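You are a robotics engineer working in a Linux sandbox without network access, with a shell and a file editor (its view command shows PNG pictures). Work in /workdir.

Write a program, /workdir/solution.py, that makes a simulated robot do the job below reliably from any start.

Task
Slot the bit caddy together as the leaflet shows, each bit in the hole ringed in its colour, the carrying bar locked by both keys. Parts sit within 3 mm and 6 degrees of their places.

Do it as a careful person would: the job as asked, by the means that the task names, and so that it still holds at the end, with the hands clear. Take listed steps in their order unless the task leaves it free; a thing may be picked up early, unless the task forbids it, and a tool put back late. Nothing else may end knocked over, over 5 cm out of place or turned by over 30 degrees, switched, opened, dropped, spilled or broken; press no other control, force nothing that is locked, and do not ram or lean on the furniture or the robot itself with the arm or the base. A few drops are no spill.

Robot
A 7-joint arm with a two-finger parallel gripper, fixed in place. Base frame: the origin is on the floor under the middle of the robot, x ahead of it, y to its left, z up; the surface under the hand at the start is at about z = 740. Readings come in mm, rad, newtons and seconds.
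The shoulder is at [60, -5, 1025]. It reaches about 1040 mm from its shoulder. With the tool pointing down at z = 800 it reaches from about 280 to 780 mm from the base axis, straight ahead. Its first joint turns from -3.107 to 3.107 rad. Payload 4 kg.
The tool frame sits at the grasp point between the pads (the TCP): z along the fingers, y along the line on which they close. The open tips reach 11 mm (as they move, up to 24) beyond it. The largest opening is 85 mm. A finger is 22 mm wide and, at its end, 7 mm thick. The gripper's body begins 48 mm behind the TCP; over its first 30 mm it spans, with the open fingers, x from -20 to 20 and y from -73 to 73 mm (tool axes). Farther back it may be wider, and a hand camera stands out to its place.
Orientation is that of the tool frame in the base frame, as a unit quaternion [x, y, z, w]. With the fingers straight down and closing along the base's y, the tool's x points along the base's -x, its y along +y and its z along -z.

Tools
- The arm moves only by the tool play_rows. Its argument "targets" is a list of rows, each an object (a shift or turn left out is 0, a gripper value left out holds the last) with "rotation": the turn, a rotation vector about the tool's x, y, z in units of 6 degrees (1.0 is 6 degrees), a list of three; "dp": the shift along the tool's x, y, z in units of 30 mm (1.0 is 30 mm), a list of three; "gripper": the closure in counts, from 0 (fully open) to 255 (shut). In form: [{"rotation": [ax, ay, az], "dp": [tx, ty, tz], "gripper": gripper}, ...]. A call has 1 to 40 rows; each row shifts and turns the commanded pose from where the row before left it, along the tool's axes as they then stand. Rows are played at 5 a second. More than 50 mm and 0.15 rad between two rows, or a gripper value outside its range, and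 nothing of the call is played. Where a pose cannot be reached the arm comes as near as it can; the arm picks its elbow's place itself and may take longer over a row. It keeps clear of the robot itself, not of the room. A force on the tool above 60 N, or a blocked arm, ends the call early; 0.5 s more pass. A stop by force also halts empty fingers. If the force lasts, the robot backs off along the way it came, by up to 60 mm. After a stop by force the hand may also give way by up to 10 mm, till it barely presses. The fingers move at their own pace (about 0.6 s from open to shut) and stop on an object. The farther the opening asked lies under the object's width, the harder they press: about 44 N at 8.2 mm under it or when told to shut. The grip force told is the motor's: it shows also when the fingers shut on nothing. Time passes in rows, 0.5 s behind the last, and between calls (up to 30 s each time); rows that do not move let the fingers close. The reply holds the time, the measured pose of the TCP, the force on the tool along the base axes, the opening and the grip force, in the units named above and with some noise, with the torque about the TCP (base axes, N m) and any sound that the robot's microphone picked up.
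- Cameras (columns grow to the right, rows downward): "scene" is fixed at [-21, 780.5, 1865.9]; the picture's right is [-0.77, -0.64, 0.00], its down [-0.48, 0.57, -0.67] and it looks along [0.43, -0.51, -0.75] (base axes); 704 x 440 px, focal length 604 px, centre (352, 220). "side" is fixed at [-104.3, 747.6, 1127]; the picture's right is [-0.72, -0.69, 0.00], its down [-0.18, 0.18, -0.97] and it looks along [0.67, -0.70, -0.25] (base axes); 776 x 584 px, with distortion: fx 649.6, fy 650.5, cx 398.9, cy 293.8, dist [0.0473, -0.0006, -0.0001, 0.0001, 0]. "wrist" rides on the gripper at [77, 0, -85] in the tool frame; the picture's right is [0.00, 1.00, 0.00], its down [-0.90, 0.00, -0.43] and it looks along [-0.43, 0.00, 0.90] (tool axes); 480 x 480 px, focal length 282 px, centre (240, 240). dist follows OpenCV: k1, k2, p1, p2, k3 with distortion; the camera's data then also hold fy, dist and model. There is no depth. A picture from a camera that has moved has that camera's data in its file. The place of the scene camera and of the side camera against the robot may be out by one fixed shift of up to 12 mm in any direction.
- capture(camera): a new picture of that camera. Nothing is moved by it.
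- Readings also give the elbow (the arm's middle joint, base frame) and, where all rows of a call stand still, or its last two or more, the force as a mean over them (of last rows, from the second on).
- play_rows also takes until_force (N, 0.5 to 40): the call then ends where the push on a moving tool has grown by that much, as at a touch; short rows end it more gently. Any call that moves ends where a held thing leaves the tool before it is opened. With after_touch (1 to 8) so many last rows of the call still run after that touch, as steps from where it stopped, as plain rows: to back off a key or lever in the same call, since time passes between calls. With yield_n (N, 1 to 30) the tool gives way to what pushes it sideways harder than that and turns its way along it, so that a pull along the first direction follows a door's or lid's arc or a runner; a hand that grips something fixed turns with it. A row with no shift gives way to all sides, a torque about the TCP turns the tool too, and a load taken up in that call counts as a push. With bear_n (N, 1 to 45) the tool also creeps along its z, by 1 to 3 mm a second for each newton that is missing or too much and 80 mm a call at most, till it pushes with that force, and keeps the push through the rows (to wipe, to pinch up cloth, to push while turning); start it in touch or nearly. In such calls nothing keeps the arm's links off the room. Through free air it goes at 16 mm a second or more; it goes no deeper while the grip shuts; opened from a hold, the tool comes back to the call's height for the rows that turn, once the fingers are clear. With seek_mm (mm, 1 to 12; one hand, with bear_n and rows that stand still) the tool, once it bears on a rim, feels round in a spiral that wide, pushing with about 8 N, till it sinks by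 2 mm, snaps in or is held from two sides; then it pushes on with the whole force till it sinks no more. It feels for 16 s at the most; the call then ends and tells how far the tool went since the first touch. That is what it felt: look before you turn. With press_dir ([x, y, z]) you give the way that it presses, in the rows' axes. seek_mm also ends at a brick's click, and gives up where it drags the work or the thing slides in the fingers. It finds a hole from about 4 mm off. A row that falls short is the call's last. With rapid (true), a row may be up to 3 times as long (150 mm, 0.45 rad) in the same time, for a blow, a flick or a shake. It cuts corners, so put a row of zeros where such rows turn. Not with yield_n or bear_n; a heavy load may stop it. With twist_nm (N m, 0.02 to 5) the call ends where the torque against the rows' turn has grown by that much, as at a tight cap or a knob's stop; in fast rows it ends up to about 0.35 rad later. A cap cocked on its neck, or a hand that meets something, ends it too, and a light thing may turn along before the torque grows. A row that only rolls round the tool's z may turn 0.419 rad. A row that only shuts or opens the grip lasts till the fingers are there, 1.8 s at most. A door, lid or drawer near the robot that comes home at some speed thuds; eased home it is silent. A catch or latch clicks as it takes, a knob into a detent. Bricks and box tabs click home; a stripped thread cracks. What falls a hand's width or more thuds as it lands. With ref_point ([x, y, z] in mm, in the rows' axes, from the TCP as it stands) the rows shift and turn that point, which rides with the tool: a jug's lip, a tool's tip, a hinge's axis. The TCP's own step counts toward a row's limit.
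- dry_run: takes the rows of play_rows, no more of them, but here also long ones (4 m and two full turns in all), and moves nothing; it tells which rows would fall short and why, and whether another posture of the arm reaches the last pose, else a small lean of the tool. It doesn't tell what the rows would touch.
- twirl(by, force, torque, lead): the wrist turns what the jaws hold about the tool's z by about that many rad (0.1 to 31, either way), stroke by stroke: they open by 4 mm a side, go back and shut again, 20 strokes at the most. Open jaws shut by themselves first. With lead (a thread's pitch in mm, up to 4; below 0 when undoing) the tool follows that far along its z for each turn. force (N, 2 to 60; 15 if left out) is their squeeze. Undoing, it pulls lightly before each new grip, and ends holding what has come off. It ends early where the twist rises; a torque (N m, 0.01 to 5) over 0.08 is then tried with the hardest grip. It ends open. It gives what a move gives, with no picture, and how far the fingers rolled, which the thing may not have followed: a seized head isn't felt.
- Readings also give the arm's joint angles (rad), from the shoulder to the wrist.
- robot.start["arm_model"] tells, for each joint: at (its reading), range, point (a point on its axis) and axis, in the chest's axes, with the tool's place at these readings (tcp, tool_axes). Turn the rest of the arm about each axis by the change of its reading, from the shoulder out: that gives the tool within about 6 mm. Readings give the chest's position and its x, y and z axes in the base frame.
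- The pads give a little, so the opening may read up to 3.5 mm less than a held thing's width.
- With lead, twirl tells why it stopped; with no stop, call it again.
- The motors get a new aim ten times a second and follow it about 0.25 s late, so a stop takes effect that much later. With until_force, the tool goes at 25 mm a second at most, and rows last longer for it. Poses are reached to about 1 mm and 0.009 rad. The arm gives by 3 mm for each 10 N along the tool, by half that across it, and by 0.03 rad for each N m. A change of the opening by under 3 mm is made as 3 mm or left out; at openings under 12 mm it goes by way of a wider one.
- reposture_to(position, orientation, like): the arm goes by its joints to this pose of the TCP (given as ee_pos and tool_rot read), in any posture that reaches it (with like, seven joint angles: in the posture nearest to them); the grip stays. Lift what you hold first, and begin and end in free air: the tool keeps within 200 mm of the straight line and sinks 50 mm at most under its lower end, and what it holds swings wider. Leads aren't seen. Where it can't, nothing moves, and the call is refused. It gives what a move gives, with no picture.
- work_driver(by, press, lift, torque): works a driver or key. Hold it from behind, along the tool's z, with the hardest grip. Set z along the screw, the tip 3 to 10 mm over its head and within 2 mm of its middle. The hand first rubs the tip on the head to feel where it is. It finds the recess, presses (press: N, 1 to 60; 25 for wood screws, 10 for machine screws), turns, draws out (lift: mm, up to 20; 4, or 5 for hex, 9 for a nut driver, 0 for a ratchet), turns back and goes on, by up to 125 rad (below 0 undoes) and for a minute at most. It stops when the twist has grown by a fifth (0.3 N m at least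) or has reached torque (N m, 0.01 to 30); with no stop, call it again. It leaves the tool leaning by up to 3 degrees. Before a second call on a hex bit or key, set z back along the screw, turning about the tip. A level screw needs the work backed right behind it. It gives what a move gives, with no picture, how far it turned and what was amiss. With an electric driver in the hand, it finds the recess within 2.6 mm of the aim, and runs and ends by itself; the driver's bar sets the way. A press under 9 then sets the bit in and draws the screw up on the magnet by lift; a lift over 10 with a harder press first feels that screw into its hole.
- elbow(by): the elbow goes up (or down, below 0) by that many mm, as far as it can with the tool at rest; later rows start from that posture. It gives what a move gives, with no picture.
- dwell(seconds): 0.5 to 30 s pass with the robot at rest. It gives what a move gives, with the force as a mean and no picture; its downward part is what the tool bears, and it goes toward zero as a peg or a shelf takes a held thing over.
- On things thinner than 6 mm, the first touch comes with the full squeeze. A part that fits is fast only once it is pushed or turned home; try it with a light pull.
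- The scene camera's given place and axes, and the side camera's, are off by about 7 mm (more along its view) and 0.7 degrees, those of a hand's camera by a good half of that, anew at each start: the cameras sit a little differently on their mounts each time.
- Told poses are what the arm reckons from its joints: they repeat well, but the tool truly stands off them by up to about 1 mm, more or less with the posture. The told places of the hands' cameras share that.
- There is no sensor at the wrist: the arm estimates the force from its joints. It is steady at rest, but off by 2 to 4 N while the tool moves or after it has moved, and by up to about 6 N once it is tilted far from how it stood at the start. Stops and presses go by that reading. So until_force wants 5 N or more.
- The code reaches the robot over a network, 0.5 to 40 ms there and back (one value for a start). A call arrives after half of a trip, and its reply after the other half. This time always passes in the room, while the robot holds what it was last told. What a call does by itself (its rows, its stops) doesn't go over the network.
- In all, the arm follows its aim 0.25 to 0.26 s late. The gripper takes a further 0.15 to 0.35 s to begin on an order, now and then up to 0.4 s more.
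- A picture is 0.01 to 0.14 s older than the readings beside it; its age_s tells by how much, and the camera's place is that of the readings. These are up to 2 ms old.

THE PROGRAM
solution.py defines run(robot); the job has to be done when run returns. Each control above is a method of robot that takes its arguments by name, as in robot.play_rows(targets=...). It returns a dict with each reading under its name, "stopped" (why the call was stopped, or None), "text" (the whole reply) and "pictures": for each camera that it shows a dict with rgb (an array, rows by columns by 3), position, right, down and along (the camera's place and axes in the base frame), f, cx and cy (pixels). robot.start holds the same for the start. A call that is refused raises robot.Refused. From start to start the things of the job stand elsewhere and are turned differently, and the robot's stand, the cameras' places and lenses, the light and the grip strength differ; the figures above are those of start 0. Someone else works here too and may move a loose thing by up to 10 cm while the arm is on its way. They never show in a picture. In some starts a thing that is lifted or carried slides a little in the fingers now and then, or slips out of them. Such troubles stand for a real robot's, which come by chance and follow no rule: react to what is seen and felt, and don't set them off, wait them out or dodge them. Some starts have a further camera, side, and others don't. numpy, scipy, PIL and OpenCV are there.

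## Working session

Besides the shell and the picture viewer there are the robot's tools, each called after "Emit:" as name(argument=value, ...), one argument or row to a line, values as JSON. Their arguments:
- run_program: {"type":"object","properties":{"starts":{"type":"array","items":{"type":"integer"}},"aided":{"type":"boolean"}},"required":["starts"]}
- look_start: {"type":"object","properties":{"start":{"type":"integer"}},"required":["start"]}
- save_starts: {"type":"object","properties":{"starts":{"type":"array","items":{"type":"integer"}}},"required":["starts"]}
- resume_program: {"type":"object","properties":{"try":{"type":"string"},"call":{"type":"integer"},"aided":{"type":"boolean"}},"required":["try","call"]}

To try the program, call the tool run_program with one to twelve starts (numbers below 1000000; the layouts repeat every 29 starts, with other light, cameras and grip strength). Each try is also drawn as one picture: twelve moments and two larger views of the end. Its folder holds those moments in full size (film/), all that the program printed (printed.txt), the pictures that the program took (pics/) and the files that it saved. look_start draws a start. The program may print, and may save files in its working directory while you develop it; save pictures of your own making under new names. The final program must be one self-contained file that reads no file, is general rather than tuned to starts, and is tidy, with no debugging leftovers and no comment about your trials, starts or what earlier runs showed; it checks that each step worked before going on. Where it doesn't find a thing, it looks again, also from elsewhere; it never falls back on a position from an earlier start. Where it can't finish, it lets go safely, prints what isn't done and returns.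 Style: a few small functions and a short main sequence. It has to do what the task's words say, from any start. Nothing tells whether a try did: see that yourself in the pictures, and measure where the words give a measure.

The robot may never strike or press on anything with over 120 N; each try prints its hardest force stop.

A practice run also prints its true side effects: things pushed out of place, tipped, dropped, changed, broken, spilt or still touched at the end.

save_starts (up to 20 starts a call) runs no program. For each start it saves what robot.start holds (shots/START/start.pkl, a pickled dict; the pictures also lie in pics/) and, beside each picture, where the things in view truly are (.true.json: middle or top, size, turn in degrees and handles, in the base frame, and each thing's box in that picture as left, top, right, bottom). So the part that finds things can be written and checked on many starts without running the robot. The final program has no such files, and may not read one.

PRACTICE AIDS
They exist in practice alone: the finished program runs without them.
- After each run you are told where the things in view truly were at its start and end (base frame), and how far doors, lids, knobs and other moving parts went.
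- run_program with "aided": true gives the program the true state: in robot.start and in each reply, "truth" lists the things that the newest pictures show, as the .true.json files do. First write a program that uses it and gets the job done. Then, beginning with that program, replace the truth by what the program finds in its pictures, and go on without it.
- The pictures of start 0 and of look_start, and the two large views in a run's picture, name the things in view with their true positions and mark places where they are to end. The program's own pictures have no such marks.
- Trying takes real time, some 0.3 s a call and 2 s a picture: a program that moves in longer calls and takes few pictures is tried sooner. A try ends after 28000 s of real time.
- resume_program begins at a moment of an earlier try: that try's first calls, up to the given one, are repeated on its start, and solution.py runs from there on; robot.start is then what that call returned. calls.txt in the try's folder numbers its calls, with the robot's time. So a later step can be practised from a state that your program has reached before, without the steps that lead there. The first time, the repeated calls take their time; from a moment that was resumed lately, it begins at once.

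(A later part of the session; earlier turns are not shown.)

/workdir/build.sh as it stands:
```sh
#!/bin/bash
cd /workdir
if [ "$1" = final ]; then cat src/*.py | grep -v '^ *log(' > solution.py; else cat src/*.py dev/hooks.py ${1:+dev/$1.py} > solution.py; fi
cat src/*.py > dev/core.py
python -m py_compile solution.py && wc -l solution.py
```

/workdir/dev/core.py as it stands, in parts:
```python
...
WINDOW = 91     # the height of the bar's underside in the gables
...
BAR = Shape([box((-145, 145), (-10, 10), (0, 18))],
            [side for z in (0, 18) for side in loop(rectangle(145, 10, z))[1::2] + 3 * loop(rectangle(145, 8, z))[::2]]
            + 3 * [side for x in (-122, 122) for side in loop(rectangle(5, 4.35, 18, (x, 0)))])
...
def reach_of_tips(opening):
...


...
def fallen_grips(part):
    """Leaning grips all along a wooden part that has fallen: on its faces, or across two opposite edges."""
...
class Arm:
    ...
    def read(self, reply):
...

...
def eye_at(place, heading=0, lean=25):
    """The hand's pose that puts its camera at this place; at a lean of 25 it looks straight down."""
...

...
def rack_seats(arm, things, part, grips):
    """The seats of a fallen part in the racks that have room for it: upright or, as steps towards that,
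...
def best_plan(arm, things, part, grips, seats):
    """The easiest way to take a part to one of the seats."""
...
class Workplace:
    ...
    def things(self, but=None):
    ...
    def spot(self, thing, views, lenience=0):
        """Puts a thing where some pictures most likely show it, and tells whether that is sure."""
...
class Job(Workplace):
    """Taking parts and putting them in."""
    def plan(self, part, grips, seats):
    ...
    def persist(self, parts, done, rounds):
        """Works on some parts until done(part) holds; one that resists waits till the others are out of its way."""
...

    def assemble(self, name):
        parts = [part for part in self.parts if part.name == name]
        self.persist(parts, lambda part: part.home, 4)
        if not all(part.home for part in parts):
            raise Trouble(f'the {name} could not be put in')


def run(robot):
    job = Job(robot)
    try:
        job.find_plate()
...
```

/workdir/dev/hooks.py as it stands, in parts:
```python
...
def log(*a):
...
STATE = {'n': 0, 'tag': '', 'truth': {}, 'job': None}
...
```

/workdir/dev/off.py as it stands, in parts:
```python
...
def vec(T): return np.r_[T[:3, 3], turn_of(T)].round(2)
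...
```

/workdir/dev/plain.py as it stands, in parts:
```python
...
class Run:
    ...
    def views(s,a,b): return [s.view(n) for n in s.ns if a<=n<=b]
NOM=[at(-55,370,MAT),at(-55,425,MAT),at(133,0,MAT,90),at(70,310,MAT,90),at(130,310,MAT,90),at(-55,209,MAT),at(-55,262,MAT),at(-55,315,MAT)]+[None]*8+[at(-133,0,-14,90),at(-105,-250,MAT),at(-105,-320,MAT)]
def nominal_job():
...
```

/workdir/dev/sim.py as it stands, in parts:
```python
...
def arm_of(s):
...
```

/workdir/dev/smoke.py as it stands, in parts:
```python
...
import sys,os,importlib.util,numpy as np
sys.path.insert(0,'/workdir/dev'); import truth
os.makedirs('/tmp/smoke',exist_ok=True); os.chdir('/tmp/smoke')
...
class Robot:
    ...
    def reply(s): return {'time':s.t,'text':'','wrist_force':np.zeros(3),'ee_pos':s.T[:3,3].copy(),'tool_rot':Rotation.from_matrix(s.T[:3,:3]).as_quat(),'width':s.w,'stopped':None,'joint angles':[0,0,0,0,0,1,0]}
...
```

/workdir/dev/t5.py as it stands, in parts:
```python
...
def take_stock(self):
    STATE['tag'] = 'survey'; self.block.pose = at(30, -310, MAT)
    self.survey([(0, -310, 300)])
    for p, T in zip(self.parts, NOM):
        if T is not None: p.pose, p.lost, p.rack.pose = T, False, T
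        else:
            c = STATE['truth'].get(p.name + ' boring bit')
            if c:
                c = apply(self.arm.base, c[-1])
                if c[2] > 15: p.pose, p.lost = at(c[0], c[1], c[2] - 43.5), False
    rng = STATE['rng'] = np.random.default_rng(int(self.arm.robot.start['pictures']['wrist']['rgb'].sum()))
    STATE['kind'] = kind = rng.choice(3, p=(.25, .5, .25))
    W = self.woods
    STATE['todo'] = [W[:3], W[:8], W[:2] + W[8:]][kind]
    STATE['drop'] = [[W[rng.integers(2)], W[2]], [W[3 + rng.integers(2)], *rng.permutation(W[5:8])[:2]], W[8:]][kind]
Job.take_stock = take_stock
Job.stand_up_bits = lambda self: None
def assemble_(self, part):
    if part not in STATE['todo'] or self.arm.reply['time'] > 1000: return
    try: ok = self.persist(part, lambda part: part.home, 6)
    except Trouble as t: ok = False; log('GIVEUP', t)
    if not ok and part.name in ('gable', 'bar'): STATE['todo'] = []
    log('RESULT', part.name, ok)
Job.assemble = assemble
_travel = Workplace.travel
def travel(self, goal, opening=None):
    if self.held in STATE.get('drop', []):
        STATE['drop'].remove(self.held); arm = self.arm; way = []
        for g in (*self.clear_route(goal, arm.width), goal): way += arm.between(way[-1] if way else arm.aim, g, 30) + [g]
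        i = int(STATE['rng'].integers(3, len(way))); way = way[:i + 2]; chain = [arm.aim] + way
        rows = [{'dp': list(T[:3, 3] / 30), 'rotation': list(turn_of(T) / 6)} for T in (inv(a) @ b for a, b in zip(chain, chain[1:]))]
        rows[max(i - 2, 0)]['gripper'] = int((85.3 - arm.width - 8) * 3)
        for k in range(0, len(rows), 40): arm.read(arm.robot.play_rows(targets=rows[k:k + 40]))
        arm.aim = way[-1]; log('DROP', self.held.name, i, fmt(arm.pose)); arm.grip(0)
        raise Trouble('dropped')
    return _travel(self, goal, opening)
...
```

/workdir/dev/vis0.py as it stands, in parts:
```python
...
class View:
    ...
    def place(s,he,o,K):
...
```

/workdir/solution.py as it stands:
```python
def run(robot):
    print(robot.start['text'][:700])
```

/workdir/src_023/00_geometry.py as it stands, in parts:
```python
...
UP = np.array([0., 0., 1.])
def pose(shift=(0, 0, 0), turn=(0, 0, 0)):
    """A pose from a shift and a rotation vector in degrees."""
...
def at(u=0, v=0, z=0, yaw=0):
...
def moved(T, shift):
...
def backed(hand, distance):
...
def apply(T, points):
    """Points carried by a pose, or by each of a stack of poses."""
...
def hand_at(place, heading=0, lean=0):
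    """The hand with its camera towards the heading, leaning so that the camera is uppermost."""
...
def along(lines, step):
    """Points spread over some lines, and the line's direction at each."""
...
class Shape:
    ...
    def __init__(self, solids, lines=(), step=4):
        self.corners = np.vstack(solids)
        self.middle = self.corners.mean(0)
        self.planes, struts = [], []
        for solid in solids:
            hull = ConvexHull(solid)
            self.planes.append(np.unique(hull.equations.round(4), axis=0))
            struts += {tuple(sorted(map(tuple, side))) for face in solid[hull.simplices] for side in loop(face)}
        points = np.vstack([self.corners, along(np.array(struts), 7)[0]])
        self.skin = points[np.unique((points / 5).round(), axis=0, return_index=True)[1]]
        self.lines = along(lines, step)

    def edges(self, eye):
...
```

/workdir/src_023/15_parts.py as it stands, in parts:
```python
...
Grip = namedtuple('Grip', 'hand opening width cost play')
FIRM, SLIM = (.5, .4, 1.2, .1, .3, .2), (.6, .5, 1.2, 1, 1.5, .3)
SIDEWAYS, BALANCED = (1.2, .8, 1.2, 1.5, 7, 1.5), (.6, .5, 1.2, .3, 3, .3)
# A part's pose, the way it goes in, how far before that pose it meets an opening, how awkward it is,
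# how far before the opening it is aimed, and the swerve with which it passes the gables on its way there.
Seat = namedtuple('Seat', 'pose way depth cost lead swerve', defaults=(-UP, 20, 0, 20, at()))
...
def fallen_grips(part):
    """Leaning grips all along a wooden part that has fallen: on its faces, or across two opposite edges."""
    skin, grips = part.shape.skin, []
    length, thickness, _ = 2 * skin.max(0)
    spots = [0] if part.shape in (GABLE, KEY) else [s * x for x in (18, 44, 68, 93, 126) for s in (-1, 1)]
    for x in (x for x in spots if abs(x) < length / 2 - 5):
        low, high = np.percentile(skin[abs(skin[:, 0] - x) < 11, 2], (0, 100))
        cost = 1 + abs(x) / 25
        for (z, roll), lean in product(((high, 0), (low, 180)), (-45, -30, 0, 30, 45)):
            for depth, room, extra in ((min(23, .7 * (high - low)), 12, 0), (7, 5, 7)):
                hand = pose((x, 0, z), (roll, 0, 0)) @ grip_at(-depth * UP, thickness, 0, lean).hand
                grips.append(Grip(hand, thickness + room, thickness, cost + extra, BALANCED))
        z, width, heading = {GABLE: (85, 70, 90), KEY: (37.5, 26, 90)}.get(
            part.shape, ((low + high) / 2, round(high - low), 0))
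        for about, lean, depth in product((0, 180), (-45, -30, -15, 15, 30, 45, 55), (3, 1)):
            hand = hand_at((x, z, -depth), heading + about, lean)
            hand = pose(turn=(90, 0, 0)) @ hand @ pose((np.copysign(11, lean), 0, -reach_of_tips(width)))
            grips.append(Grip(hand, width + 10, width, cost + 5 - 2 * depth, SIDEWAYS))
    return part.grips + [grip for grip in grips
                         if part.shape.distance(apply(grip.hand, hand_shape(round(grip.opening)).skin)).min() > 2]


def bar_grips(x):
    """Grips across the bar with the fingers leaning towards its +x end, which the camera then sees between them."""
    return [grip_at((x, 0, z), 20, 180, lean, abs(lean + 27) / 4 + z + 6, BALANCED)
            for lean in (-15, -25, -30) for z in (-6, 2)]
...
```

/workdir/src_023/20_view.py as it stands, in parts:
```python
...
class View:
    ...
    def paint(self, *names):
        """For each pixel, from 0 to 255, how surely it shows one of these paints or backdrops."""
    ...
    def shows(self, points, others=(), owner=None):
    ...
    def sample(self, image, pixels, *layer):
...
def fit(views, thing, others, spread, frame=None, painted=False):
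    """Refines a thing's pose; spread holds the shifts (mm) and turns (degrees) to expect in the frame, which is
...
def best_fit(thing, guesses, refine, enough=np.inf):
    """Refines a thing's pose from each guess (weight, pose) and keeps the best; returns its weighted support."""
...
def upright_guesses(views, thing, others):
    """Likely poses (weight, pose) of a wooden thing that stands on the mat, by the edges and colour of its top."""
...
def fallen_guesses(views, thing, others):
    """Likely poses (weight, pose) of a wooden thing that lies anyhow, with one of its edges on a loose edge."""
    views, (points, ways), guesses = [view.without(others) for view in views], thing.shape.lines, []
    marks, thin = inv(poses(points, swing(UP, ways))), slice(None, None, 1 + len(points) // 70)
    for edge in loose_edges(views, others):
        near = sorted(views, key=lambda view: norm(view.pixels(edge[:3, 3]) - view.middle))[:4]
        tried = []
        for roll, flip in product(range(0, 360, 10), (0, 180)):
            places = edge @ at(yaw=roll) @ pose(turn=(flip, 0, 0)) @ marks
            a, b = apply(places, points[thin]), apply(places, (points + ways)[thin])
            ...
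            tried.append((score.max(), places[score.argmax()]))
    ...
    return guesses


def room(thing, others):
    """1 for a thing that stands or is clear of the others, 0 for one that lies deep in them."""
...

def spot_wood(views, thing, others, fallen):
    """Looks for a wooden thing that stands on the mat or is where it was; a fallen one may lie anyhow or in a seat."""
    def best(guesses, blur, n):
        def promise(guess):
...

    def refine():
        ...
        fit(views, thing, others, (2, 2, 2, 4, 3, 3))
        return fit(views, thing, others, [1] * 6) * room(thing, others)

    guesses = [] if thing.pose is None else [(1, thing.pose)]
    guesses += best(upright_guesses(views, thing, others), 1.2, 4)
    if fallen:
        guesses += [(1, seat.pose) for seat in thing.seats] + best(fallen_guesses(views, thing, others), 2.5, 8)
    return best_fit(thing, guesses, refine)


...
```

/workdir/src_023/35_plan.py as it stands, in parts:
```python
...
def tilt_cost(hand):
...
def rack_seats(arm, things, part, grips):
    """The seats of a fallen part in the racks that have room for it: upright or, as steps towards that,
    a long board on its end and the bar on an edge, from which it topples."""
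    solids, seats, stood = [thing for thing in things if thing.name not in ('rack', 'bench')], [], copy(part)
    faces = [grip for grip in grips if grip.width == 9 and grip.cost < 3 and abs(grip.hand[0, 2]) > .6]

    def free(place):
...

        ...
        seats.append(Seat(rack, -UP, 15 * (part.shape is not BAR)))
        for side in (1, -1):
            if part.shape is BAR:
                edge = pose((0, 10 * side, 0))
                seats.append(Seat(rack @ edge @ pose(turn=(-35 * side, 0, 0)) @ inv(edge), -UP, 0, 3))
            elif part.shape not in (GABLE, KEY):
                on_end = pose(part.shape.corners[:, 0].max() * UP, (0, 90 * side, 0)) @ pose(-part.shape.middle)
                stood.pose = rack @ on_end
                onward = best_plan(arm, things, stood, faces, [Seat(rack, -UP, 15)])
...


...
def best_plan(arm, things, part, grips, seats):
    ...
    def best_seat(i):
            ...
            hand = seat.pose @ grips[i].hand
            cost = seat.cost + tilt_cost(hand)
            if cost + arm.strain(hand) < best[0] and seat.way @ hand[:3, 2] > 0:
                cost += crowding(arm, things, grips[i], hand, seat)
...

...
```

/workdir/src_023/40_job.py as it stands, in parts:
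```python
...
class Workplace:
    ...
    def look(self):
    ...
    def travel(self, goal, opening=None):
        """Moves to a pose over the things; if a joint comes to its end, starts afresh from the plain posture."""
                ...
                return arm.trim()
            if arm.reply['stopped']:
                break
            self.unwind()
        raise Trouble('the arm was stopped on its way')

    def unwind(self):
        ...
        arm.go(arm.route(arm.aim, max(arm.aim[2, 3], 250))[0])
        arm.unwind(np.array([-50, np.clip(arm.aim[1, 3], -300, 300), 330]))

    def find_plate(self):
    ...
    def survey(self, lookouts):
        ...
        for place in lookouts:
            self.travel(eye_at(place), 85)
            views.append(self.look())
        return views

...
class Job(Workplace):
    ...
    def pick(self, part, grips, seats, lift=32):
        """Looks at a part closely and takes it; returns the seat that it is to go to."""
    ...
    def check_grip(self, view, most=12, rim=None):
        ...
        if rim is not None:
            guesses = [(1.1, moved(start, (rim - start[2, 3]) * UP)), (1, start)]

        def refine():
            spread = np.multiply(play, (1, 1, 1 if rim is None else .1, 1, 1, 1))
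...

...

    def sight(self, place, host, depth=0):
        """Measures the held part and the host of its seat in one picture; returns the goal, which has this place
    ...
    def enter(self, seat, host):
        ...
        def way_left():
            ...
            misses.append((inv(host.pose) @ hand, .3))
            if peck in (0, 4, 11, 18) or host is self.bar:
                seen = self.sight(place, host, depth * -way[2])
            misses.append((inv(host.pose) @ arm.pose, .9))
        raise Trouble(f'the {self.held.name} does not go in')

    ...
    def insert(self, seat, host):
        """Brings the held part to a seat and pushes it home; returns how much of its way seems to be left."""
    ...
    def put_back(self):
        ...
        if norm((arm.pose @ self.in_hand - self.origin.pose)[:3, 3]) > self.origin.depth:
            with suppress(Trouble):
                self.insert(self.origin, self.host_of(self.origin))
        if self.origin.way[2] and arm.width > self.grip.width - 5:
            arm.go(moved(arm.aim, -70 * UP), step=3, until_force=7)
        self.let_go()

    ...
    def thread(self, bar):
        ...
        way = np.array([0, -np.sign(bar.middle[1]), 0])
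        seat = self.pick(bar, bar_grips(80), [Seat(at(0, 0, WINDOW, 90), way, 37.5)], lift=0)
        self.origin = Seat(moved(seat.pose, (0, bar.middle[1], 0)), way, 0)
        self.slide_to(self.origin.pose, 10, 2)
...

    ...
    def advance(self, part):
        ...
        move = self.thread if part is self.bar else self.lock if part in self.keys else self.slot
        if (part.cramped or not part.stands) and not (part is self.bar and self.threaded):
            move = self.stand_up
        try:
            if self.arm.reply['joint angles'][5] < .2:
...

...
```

```bash
cd /workdir; cat > dev/_e.py <<'E'
import sys; sys.path.insert(0,'/workdir/dev'); from sub import sub
sub('40_job.py',
# bar
'''        seat = self.pick(bar, bar_grips(80), [Seat(at(0, 0, WINDOW, 90), way, 37.5)], lift=0)
''','''        bar.pose = bar.pose @ at(yaw=180 * (bar.pose[:3, 0] @ way < 0))
        seat = self.pick(bar, bar_grips(80), [Seat(at(0, 0, WINDOW, 90 * way[1]), way, 37.5)], lift=0)
''',
'''        if (part.cramped or not part.stands) and not (part is self.bar and self.threaded):
            move = self.stand_up
''','''        self.bar.spins = (0,) if self.threaded else (0, 180)
        if (part.cramped or not part.stands) and not (part is self.bar and self.threaded):
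            move = self.stand_up
''',
# moves
'''            if arm.reply['stopped']:
                break
''','''            if arm.reply['stopped'] and 'blocked' not in arm.reply['stopped']:
                break
''',
'''        arm.unwind(np.array([-50, np.clip(arm.aim[1, 3], -300, 300), 330]))
''','''        for v in (np.clip(arm.aim[1, 3], -300, 300), 0):
            with suppress(arm.robot.Refused):
                return arm.unwind(np.array([-50, v, 330]))
''',
'''            self.travel(eye_at(place), 85)
            views.append(self.look())
''','''            with suppress(Trouble):
                self.travel(eye_at(place), 85)
            views.append(self.look())
''',
# slid into the seat
'''            guesses = [(1.1, moved(start, (rim - start[2, 3]) * UP)), (1, start)]
''','''            guesses = [(1.1, moved(start, (rim - start[2, 3]) * UP)), (1, start)]
            guesses += [(.9, moved(start, (rim - 20 - start[2, 3]) * UP))] * (part in self.gables)
''',
'''            if peck in (0, 4, 11, 18) or host is self.bar:
                seen = self.sight(place, host, depth * -way[2])
''','''            if peck in (0, 4, 11, 18) or host is self.bar or swings:
                seen = self.sight(place, host, depth * -way[2])
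                if swings and way_left() < 3:
                    return trial
''')
sub('20_view.py',
'''def spot_wood(views, thing, others, fallen):
    """Looks for a wooden thing that stands on the mat or is where it was; a fallen one may lie anyhow or in a seat."""
''','''def solidity(views, thing, others):
    """1 for a board or key whose body the pictures show in front of the mat, less where the mat shows through."""
    points, mat = apply(thing.pose, thing.shape.flesh), [[0]]
    for view in views:
        pixels = view.pixels(points[view.shows(points, others, thing)])
        mat.append(view.sample(view.paint('mat', 'shaded mat'), pixels) > 128)
    return min(1.15 - np.concatenate(mat).mean(), 1)


def spot_wood(views, thing, others, fallen):
    """Looks for a wooden thing that stands on the mat or is where it was; a fallen one may lie anyhow,
    but is likeliest in a rack or a seat."""
    places = [other.pose for other in others if fallen and other.shape is thing.rack.shape]
    places = [place for place in places + [seat.pose for seat in thing.seats if fallen]
              if all(norm(place[:3, 3] - other.pose[:3, 3]) > 9 for other in others if other.name != 'rack')]

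''',
'''        return fit(views, thing, others, [1] * 6) * room(thing, others)

    guesses = [] if thing.pose is None else [(1, thing.pose)]
    guesses += best(upright_guesses(views, thing, others), 1.2, 4)
    if fallen:
        guesses += [(1, seat.pose) for seat in thing.seats] + best(fallen_guesses(views, thing, others), 2.5, 8)
    return best_fit(thing, guesses, refine)
''','''        support = fit(views, thing, others, [1] * 6) * room(thing, others) * solidity(views, thing, others)
        return support + .15 * (thing.stands and any(norm((thing.pose - place)[:3, 3]) < 4 for place in places))

    def guesses(last):
        yield from ((1, place) for place in [last] + places if place is not None)
        yield from best(upright_guesses(views, thing, others), 1.2, 4)
        if fallen:
            yield from best(fallen_guesses(views, thing, others), 2.5, 8)

    return best_fit(thing, guesses(thing.pose), refine, .97 if fallen else np.inf)
''')
sub('00_geometry.py',
'''        self.lines = along(lines, step)
''','''        self.flesh = np.vstack([solid.mean(0) + share * (solid - solid.mean(0))
                                for solid in solids for share in (.3, .7)])
        self.lines = along(lines, step)
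''')
sub('15_parts.py',
'''    """Leaning grips all along a wooden part that has fallen: on its faces, or across two opposite edges."""
''','''    """Leaning grips all along a wooden part that has fallen: on its faces, or across two opposite edges,
    squarely or, where it lies aslant, from corner to corner."""
''',
'''        for about, lean, depth in product((0, 180), (-45, -30, -15, 15, 30, 45, 55), (3, 1)):
            hand = hand_at((x, z, -depth), heading + about, lean)
            hand = pose(turn=(90, 0, 0)) @ hand @ pose((np.copysign(11, lean), 0, -reach_of_tips(width)))
            grips.append(Grip(hand, width + 10, width, cost + 5 - 2 * depth, SIDEWAYS))
''','''        for about, lean, depth in product((0, 180), (-45, -30, -15, 15, 30, 45, 55), (3, 1)):
            hand = hand_at((x, z, -depth), heading + about, lean)
            hand = pose(turn=(90, 0, 0)) @ hand @ pose((np.copysign(11, lean), 0, -reach_of_tips(width)))
            grips.append(Grip(hand, width + 10, width, cost + 5 - 2 * depth, SIDEWAYS))
        for about, roll, depth in product((0, 90, 180, 270)[::2], (0, 12, -12, 25, -25), (0, 2.5)):
            sin, cos = abs(np.sin(np.radians(roll))), np.cos(np.radians(roll))
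            span = round(width * cos + thickness * sin)
            hand = at(x, z, 0, heading + about) @ pose(turn=(roll, 0, 0)) @ hand_at((0, 0, 0))
            hand = pose(turn=(90, 0, 0)) @ backed(hand, reach_of_tips(span) - width * sin / 2 - depth)
            grips.append(Grip(hand, span + 10, span, cost + 5 - 2 * depth, PINCH))
'''.replace('(0, 90, 180, 270)[::2]','(0, 180)'),
'''SIDEWAYS, BALANCED = (1.2, .8, 1.2, 1.5, 7, 1.5), (.6, .5, 1.2, .3, 3, .3)
''','''SIDEWAYS, BALANCED, PINCH = (1.2, .8, 1.2, 1.5, 7, 1.5), (.6, .5, 1.2, .3, 3, .3), (1, 1, 1, 7, 7, 1)
''')
sub('35_plan.py',
'''    """The seats of a fallen part in the racks that have room for it: upright or, as steps towards that,
    a long board on its end and the bar on an edge, from which it topples."""
''','''    """The seats of a fallen part in the racks that have room for it: upright or, as steps towards that,
    flat on top, a long board on its end and the bar on an edge, from which it topples."""
''',
'''        for side in (1, -1):
            if part.shape is BAR:
''','''        for side in (1, -1):
            top = max(part.rack.shape.corners[:, 2]) + max(part.shape.corners[:, 1])
            flat = rack @ pose(top * UP, (90 * side, 0, 0)) @ pose(-part.shape.middle)
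            if free(flat):
                seats.append(Seat(flat, -UP, 0, 15 + 5 * part.laid))
            if part.shape is BAR:
''',
'''            cost = seat.cost + tilt_cost(hand)
''','''            cost = seat.cost + tilt_cost(hand) + 50 * (grips[i].play is PINCH and seat.depth > 0)
''')
E
python dev/_e.py; ./build.sh t3; cat dev/sim.py | head -30
```

```text
1735 solution.py
from off import *
import truth
NOM=[at(-55,370,MAT),at(-55,425,MAT),at(133,0,MAT,90),at(70,310,MAT,90),at(130,310,MAT,90),at(-55,209,MAT),at(-55,262,MAT),at(-55,315,MAT)]+[at(*h,MAT) for h in ((65,-341),(-5,-279),(65,-217),(-5,-403),(-5,-217),(65,-403),(-5,-341),(65,-279))]+[at(-133,0,-14,90),at(-105,-250,MAT),at(-105,-320,MAT)]
def arm_of(s):
    o,yaw=truth.kit(s); a=Arm.__new__(Arm); a.base=inv(at(*o,yaw)); return a
def nominal():
    P=kit_parts()
    for p,T in zip(P,NOM): p.pose=T
    return [Thing('bench',BENCH),Thing('plate',PLATE),Thing('block',BLOCK,at(30,-310,MAT))]+P,P
def desc(arm,h):
    s=arm.split(h); return f"h{s[5]:.0f}/l{norm(s[3:5]):.0f}/r{arm.overreach(h):.0f}"
```

```bash
cd /workdir/dev; cat > _v.py <<'E'
from plain import *
from sim import arm_of,desc
import sim
R=Run('023_start402',(601,-115,775.7)); J=nominal_job()
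vs=R.views(325,331); W=R.views(334,360)
for k in (0,1):
    g=J.gables[k]; t=time.time(); J.spot(g,vs); g.pose=NOM[k]; print(time.time()-t)
g.pose=at(152,283,-36,90); t=time.time(); J.spot(g,W); print(time.time()-t)
R=Run('023_start404',(600,-15,775.7)); J=nominal_job(); J.arm=arm_of(404); J.arm.base=R.base
for p in J.parts[:3]+J.parts[4:5]: p.pose=p.seats[0].pose
J.parts[4].pose=J.parts[3].seats[0].pose
p=J.parts[3]; p.pose=moved(p.pose,(0,0,40)); t=time.time(); J.spot(p,R.views(545,551)); print(time.time()-t)
for _ in range(4):
    if p.stands: break
    t=time.time(); g=fallen_grips(p); S=rack_seats(J.arm,J.things(p),p,g); J.plan(p,g,S); pl=best_plan(J.arm,J.things(p),p,g,S); p.pose=pl.seat.pose; print(len(g),len(S),time.time()-t, vec(p.pose))
E
OMP_NUM_THREADS=1 python _v.py & cat > _w.py <<'E'
from plain import *
from sim import arm_of,desc
J=nominal_job()
for p in J.parts[:16]: p.pose=p.seats[0].pose
bar=J.bar; bar.spins=(0,)
for s in range(29):
    J.arm=arm_of(s); out=[]
    for y in (-125,-112,-100,-60,112):
        way=np.array([0,-np.sign(y),0]); bar.pose=at(0,y,WINDOW,90*way[1])
        pl=best_plan(J.arm,J.things(bar),bar,bar_grips(80),[Seat(at(0,0,WINDOW,90*way[1]),way,37.5)]); out.append(round(pl.cost,1))
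    print(s,*out,end=' | ')
E
OMP_NUM_THREADS=1 python _w.py; wait
```

```text
0 1.0 1.0 1.0 1.0 0.8 | 1 0.7 0.7 0.7 0.8 1.0 | 2 0.7 0.7 0.7 0.8 1.0 | 3 0.8 0.8 0.8 0.9 0.9 | 4 1.1 1.1 1.2 1.2 0.7 | 5 1.0 1.0 1.0 1.0 0.8 | 6 1.0 1.0 1.0 1.0 0.8 | 7 0.7 0.7 0.7 0.7 1.2 | 8 0.8 0.8 0.8 0.9 0.9 | 9 0.8 0.8 0.8 0.9 0.9 | 10 1.0 1.0 1.0 1.0 0.8 | 11 0.8 0.8 0.8 0.9 0.9 | 12 1.0 1.0 1.0 1.1 0.8 | 13 0.7 0.7 0.8 0.8 1.0 | 14 1.0 1.0 1.0 1.0 0.8 | 15 0.8 0.8 0.8 0.9 0.9 | 16 1.0 1.0 1.0 1.0 0.8 | 17 0.7 0.7 0.7 0.8 1.1 | 18 1.1 1.1 1.2 1.2 0.7 | 19 0.8 0.8 0.8 0.9 0.9 | 20 0.7 0.7 0.7 0.8 1.1 | 21 0.9 1.0 1.0 1.0 0.8 | 22 1.1 1.1 1.2 1.2 0.7 | 23 0.7 0.7 0.7 0.7 1.2 | 24 1.3 1.4 1.4 1.5 0.6 | 25 0.7 0.7 0.7 0.7 1.2 | 26 0.8 0.8 0.8 0.9 0.9 | 27 0.8 0.8 0.8 0.9 0.9 | 28 0.7 0.7 0.7 0.8 1.1 | calib 0.99 [-0.5   0.86  0.    0.    0.    0.05]
  spot gable 0.94 (array([-54.24, 369.97, -24.78]), array([0., 0., 1.]), np.float64(-0.03))
21.19545817375183
  spot gable 0.89 (array([-54.28, 425.3 , -24.49]), array([0., 0., 1.]), np.float64(0.0))
20.54593300819397
  spot gable 0.82 (array([-53.93, 425.29, -24.05]), array([-0.,  0.,  1.]), np.float64(-0.15))
44.127655267715454
calib 1.0 [ 1.12 -0.01  0.    0.    0.    0.17]
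  spot side rail 0.99 (array([ 66.45, 310.37,   0.35]), array([-0.86,  0.  , -0.51]), np.float64(-51.93))
20.06482458114624
  plan 29.5 w 41 [ 44.   -18.    16.17] [0.   0.98 0.21] src [ 43. 354.   8.  -0. -19.  90.  30.] dst [129. -44.  12.  -0. -12. -90.  -5.] 0
782 25 4.0911173820495605 [113.     0.    -6.   -69.28  69.28 -69.28]
  plan 8.9 w 40 [ 22.75 -21.77  20.  ] [ 0.26  0.97 -0.  ] src [133. -23.  16. -15.   0.  90.  -3.] dst [108. 310.  88.   0. -75.   0.  25.] 15
782 25 19.44941210746765 [130.   330.   111.    69.28  69.28 -69.28]
  plan 3.4 w 9.0 [ 0.68  0.   42.09] [ 0.71  0.   -0.71] src [130. 288. 110.  45.   0. -90.  22.] dst [-54. 370.  18.   0. -45.   0.  36.] 15
782 25 1.8761301040649414 [-55. 370. -24.   0.   0.   0.]
```

```bash
cd /workdir; cat > dev/_e.py <<'E'
import sys,re; sys.path.insert(0,'/workdir/dev'); from sub import sub
sub('20_view.py','"""1 for a board or key whose body the pictures show in front of the mat, less where the mat shows through."""','"""1 for a thing whose body hides the mat in the pictures, less where the mat shows through."""')
s=open('/workdir/dev/t5.py').read()
a=s.index("    STATE['kind']"); b=s.index("Job.take_stock")
s=s[:a]+'''    W = self.woods; kind = int(rng.random() < .3)
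    STATE['todo'] = ['gable', 'bar', 'key'] if kind else ['gable', 'tenoned rail', 'side rail', 'divider']
    STATE['drop'] = [W[rng.integers(2)], *W[8:]] if kind else [W[rng.integers(3)], W[3], W[4], *W[5:8]]
'''+s[b:]
a=s.index("def assemble_"); b=s.index("_travel =")
s=s[:a]+'''def assemble(self, name):
    if name not in STATE['todo']: return
    parts = [part for part in self.parts if part.name == name]
    try: self.persist(parts, lambda part: part.home or self.arm.reply['time'] > 1250 or part.failures.total() > 5, 3)
    except Trouble as t: log('GIVEUP', t)
    ok = [bool(part.home) for part in parts]
    if not all(ok) and name != 'side rail': STATE['todo'] = []
    log('RESULT', name, ok)
Job.assemble = assemble
'''+s[b:]
s=s.replace("integers(3, len(way))","integers(3, min(len(way), 20))")
s+='''
def print(*a):
    if a and str(a[0]).startswith('crash'): __import__('builtins').print(*a)
'''
open('/workdir/dev/t5.py','w').write(s)
E
python dev/_e.py; ./build.sh t5; OMP_NUM_THREADS=1 timeout 280 python dev/smoke.py 3 2>&1 | tail -5; grep -E "RESULT|DROP|GIVE" /tmp/*/log.txt log.txt dev/log.txt 2>/dev/null | tail; cat dev/smoke.py | head -40
```

```text
1762 solution.py
                      ~~~^^^^^^^^^^^^^^^^^^^^^^^^
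  File "/workdir/solution.py", line 1672, in log
    print(*a, file=LOG)
    ~~~~~^^^^^^^^^^^^^^
TypeError: print() got an unexpected keyword argument 'file'
"""runs the built solution.py with a fake robot and stubbed vision"""
import sys,os,importlib.util,numpy as np
sys.path.insert(0,'/workdir/dev'); import truth
os.makedirs('/tmp/smoke',exist_ok=True); os.chdir('/tmp/smoke')
spec=importlib.util.spec_from_file_location('sol','/workdir/solution.py'); S=importlib.util.module_from_spec(spec); spec.loader.exec_module(S)
from scipy.spatial.transform import Rotation
at,pose,MAT=S.at,S.pose,S.MAT; norm=np.linalg.norm
NOM=[at(-55,370,MAT),at(-55,425,MAT),at(133,0,MAT,90),at(70,310,MAT,90),at(130,310,MAT,90),at(-55,209,MAT),at(-55,262,MAT),at(-55,315,MAT)]+[at(*h,MAT) for h in ((65,-341),(-5,-279),(65,-217),(-5,-403),(-5,-217),(65,-403),(-5,-341),(65,-279))]+[at(-133,0,-14,90),at(-105,-250,MAT),at(-105,-320,MAT)]
seed=int(sys.argv[1]); J=[]
class Robot:
    class Refused(Exception): pass
    def __init__(s):
        s.T=S.hand_at((500,-200,1040),180); s.w=85; s.t=0; s.start=s.reply(); s.start['pictures']={'wrist':{'rgb':np.array([seed])}}
    def reply(s): return {'time':s.t,'text':'','wrist_force':np.zeros(3),'ee_pos':s.T[:3,3].copy(),'tool_rot':Rotation.from_matrix(s.T[:3,:3]).as_quat(),'width':s.w,'stopped':None,'joint angles':[0,0,0,0,0,1,0]}
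    def play_rows(s,targets,**o):
        assert 1<=len(targets)<=40
        for r in targets:
            assert norm(r['dp'])*30<=50, r
            assert norm(r['rotation'])*6<=8.59, r
            s.T=s.T@pose(np.array(r['dp'])*30,np.array(r['rotation'])*6); s.t+=.2
            if 'gripper' in r:
                s.w=85.3-r['gripper']/3
                if r['gripper']==255 and J[0].grip and not J[0].held: s.w=J[0].grip.width
        s.t+=.5
        return s.reply()
def find_plate(j):
    J.append(j); o,yaw=truth.kit(seed); j.arm.rebase(at(*o,yaw)); j.arm.white=np.zeros(3); j.arm.look=lambda: None
S.Job.find_plate=find_plate
S.fit=lambda *a,**k: .95; S.likeness=lambda v,t,o,p,b: np.ones(len(p))*.9
def spot_wood(views,t,others,fallen):
    j=J[0]
    if t is j.block: t.pose=at(30,-310,MAT)
    elif fallen and t is not j.bar: t.pose=at(0,0,44.5 if t.name=='divider' else 24.5,70)@pose(turn=(-90,0,0))@pose(-t.shape.middle) if t.name!='key' else at(-125,-180,MAT+4.5,20)@pose(turn=(-90,0,0))@pose(-t.shape.middle)
    else: t.pose=NOM[j.parts.index(t)]
    return .9
def spot_bit(v,t,*a): t.pose=NOM[J[0].parts.index(t)]; return .9
S.spot_wood,S.spot_bit=spot_wood,spot_bit
r=Robot(); S.run(r); print('end',round(r.t),[p.name[:3] for p in J[0].parts if p.home])
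```

```bash
cd /workdir; sed -i 's/^def print(\*a):/def print(*a, **k):/; s/    if a and str(a\[0\]).startswith(.crash.): __import__(.builtins.).print(\*a)/    if k or str(a[0]).startswith("crash"): __import__("builtins").print(*a, **k)/' dev/t5.py; tail -3 dev/t5.py; ./build.sh t5; (OMP_NUM_THREADS=1 timeout 400 python dev/smoke.py 3 2>&1 | tail -5; grep -E "RESULT|DROP|GIVE|TROUB" /tmp/smoke/log.txt | cut -c1-80 | tr '\n' ';')
```

```text
def print(*a, **k):
    if k or str(a[0]).startswith("crash"): __import__("builtins").print(*a, **k)
1762 solution.py
end 564 ['gab', 'gab', 'bar', 'key', 'key']
DROP gable 7 [-39.8 199.9 191. ];TROUBLE dropped;RESULT gable [True, True];DROP bar 6 [-108.8  -81.5  186.7];TROUBLE dropped;RESULT bar [True];DROP key 16 [-60.6 -92.2 210.5];TROUBLE dropped;DROP key 16 [   0.  -134.   180.5];TROUBLE dropped;RESULT key [True, True];
```

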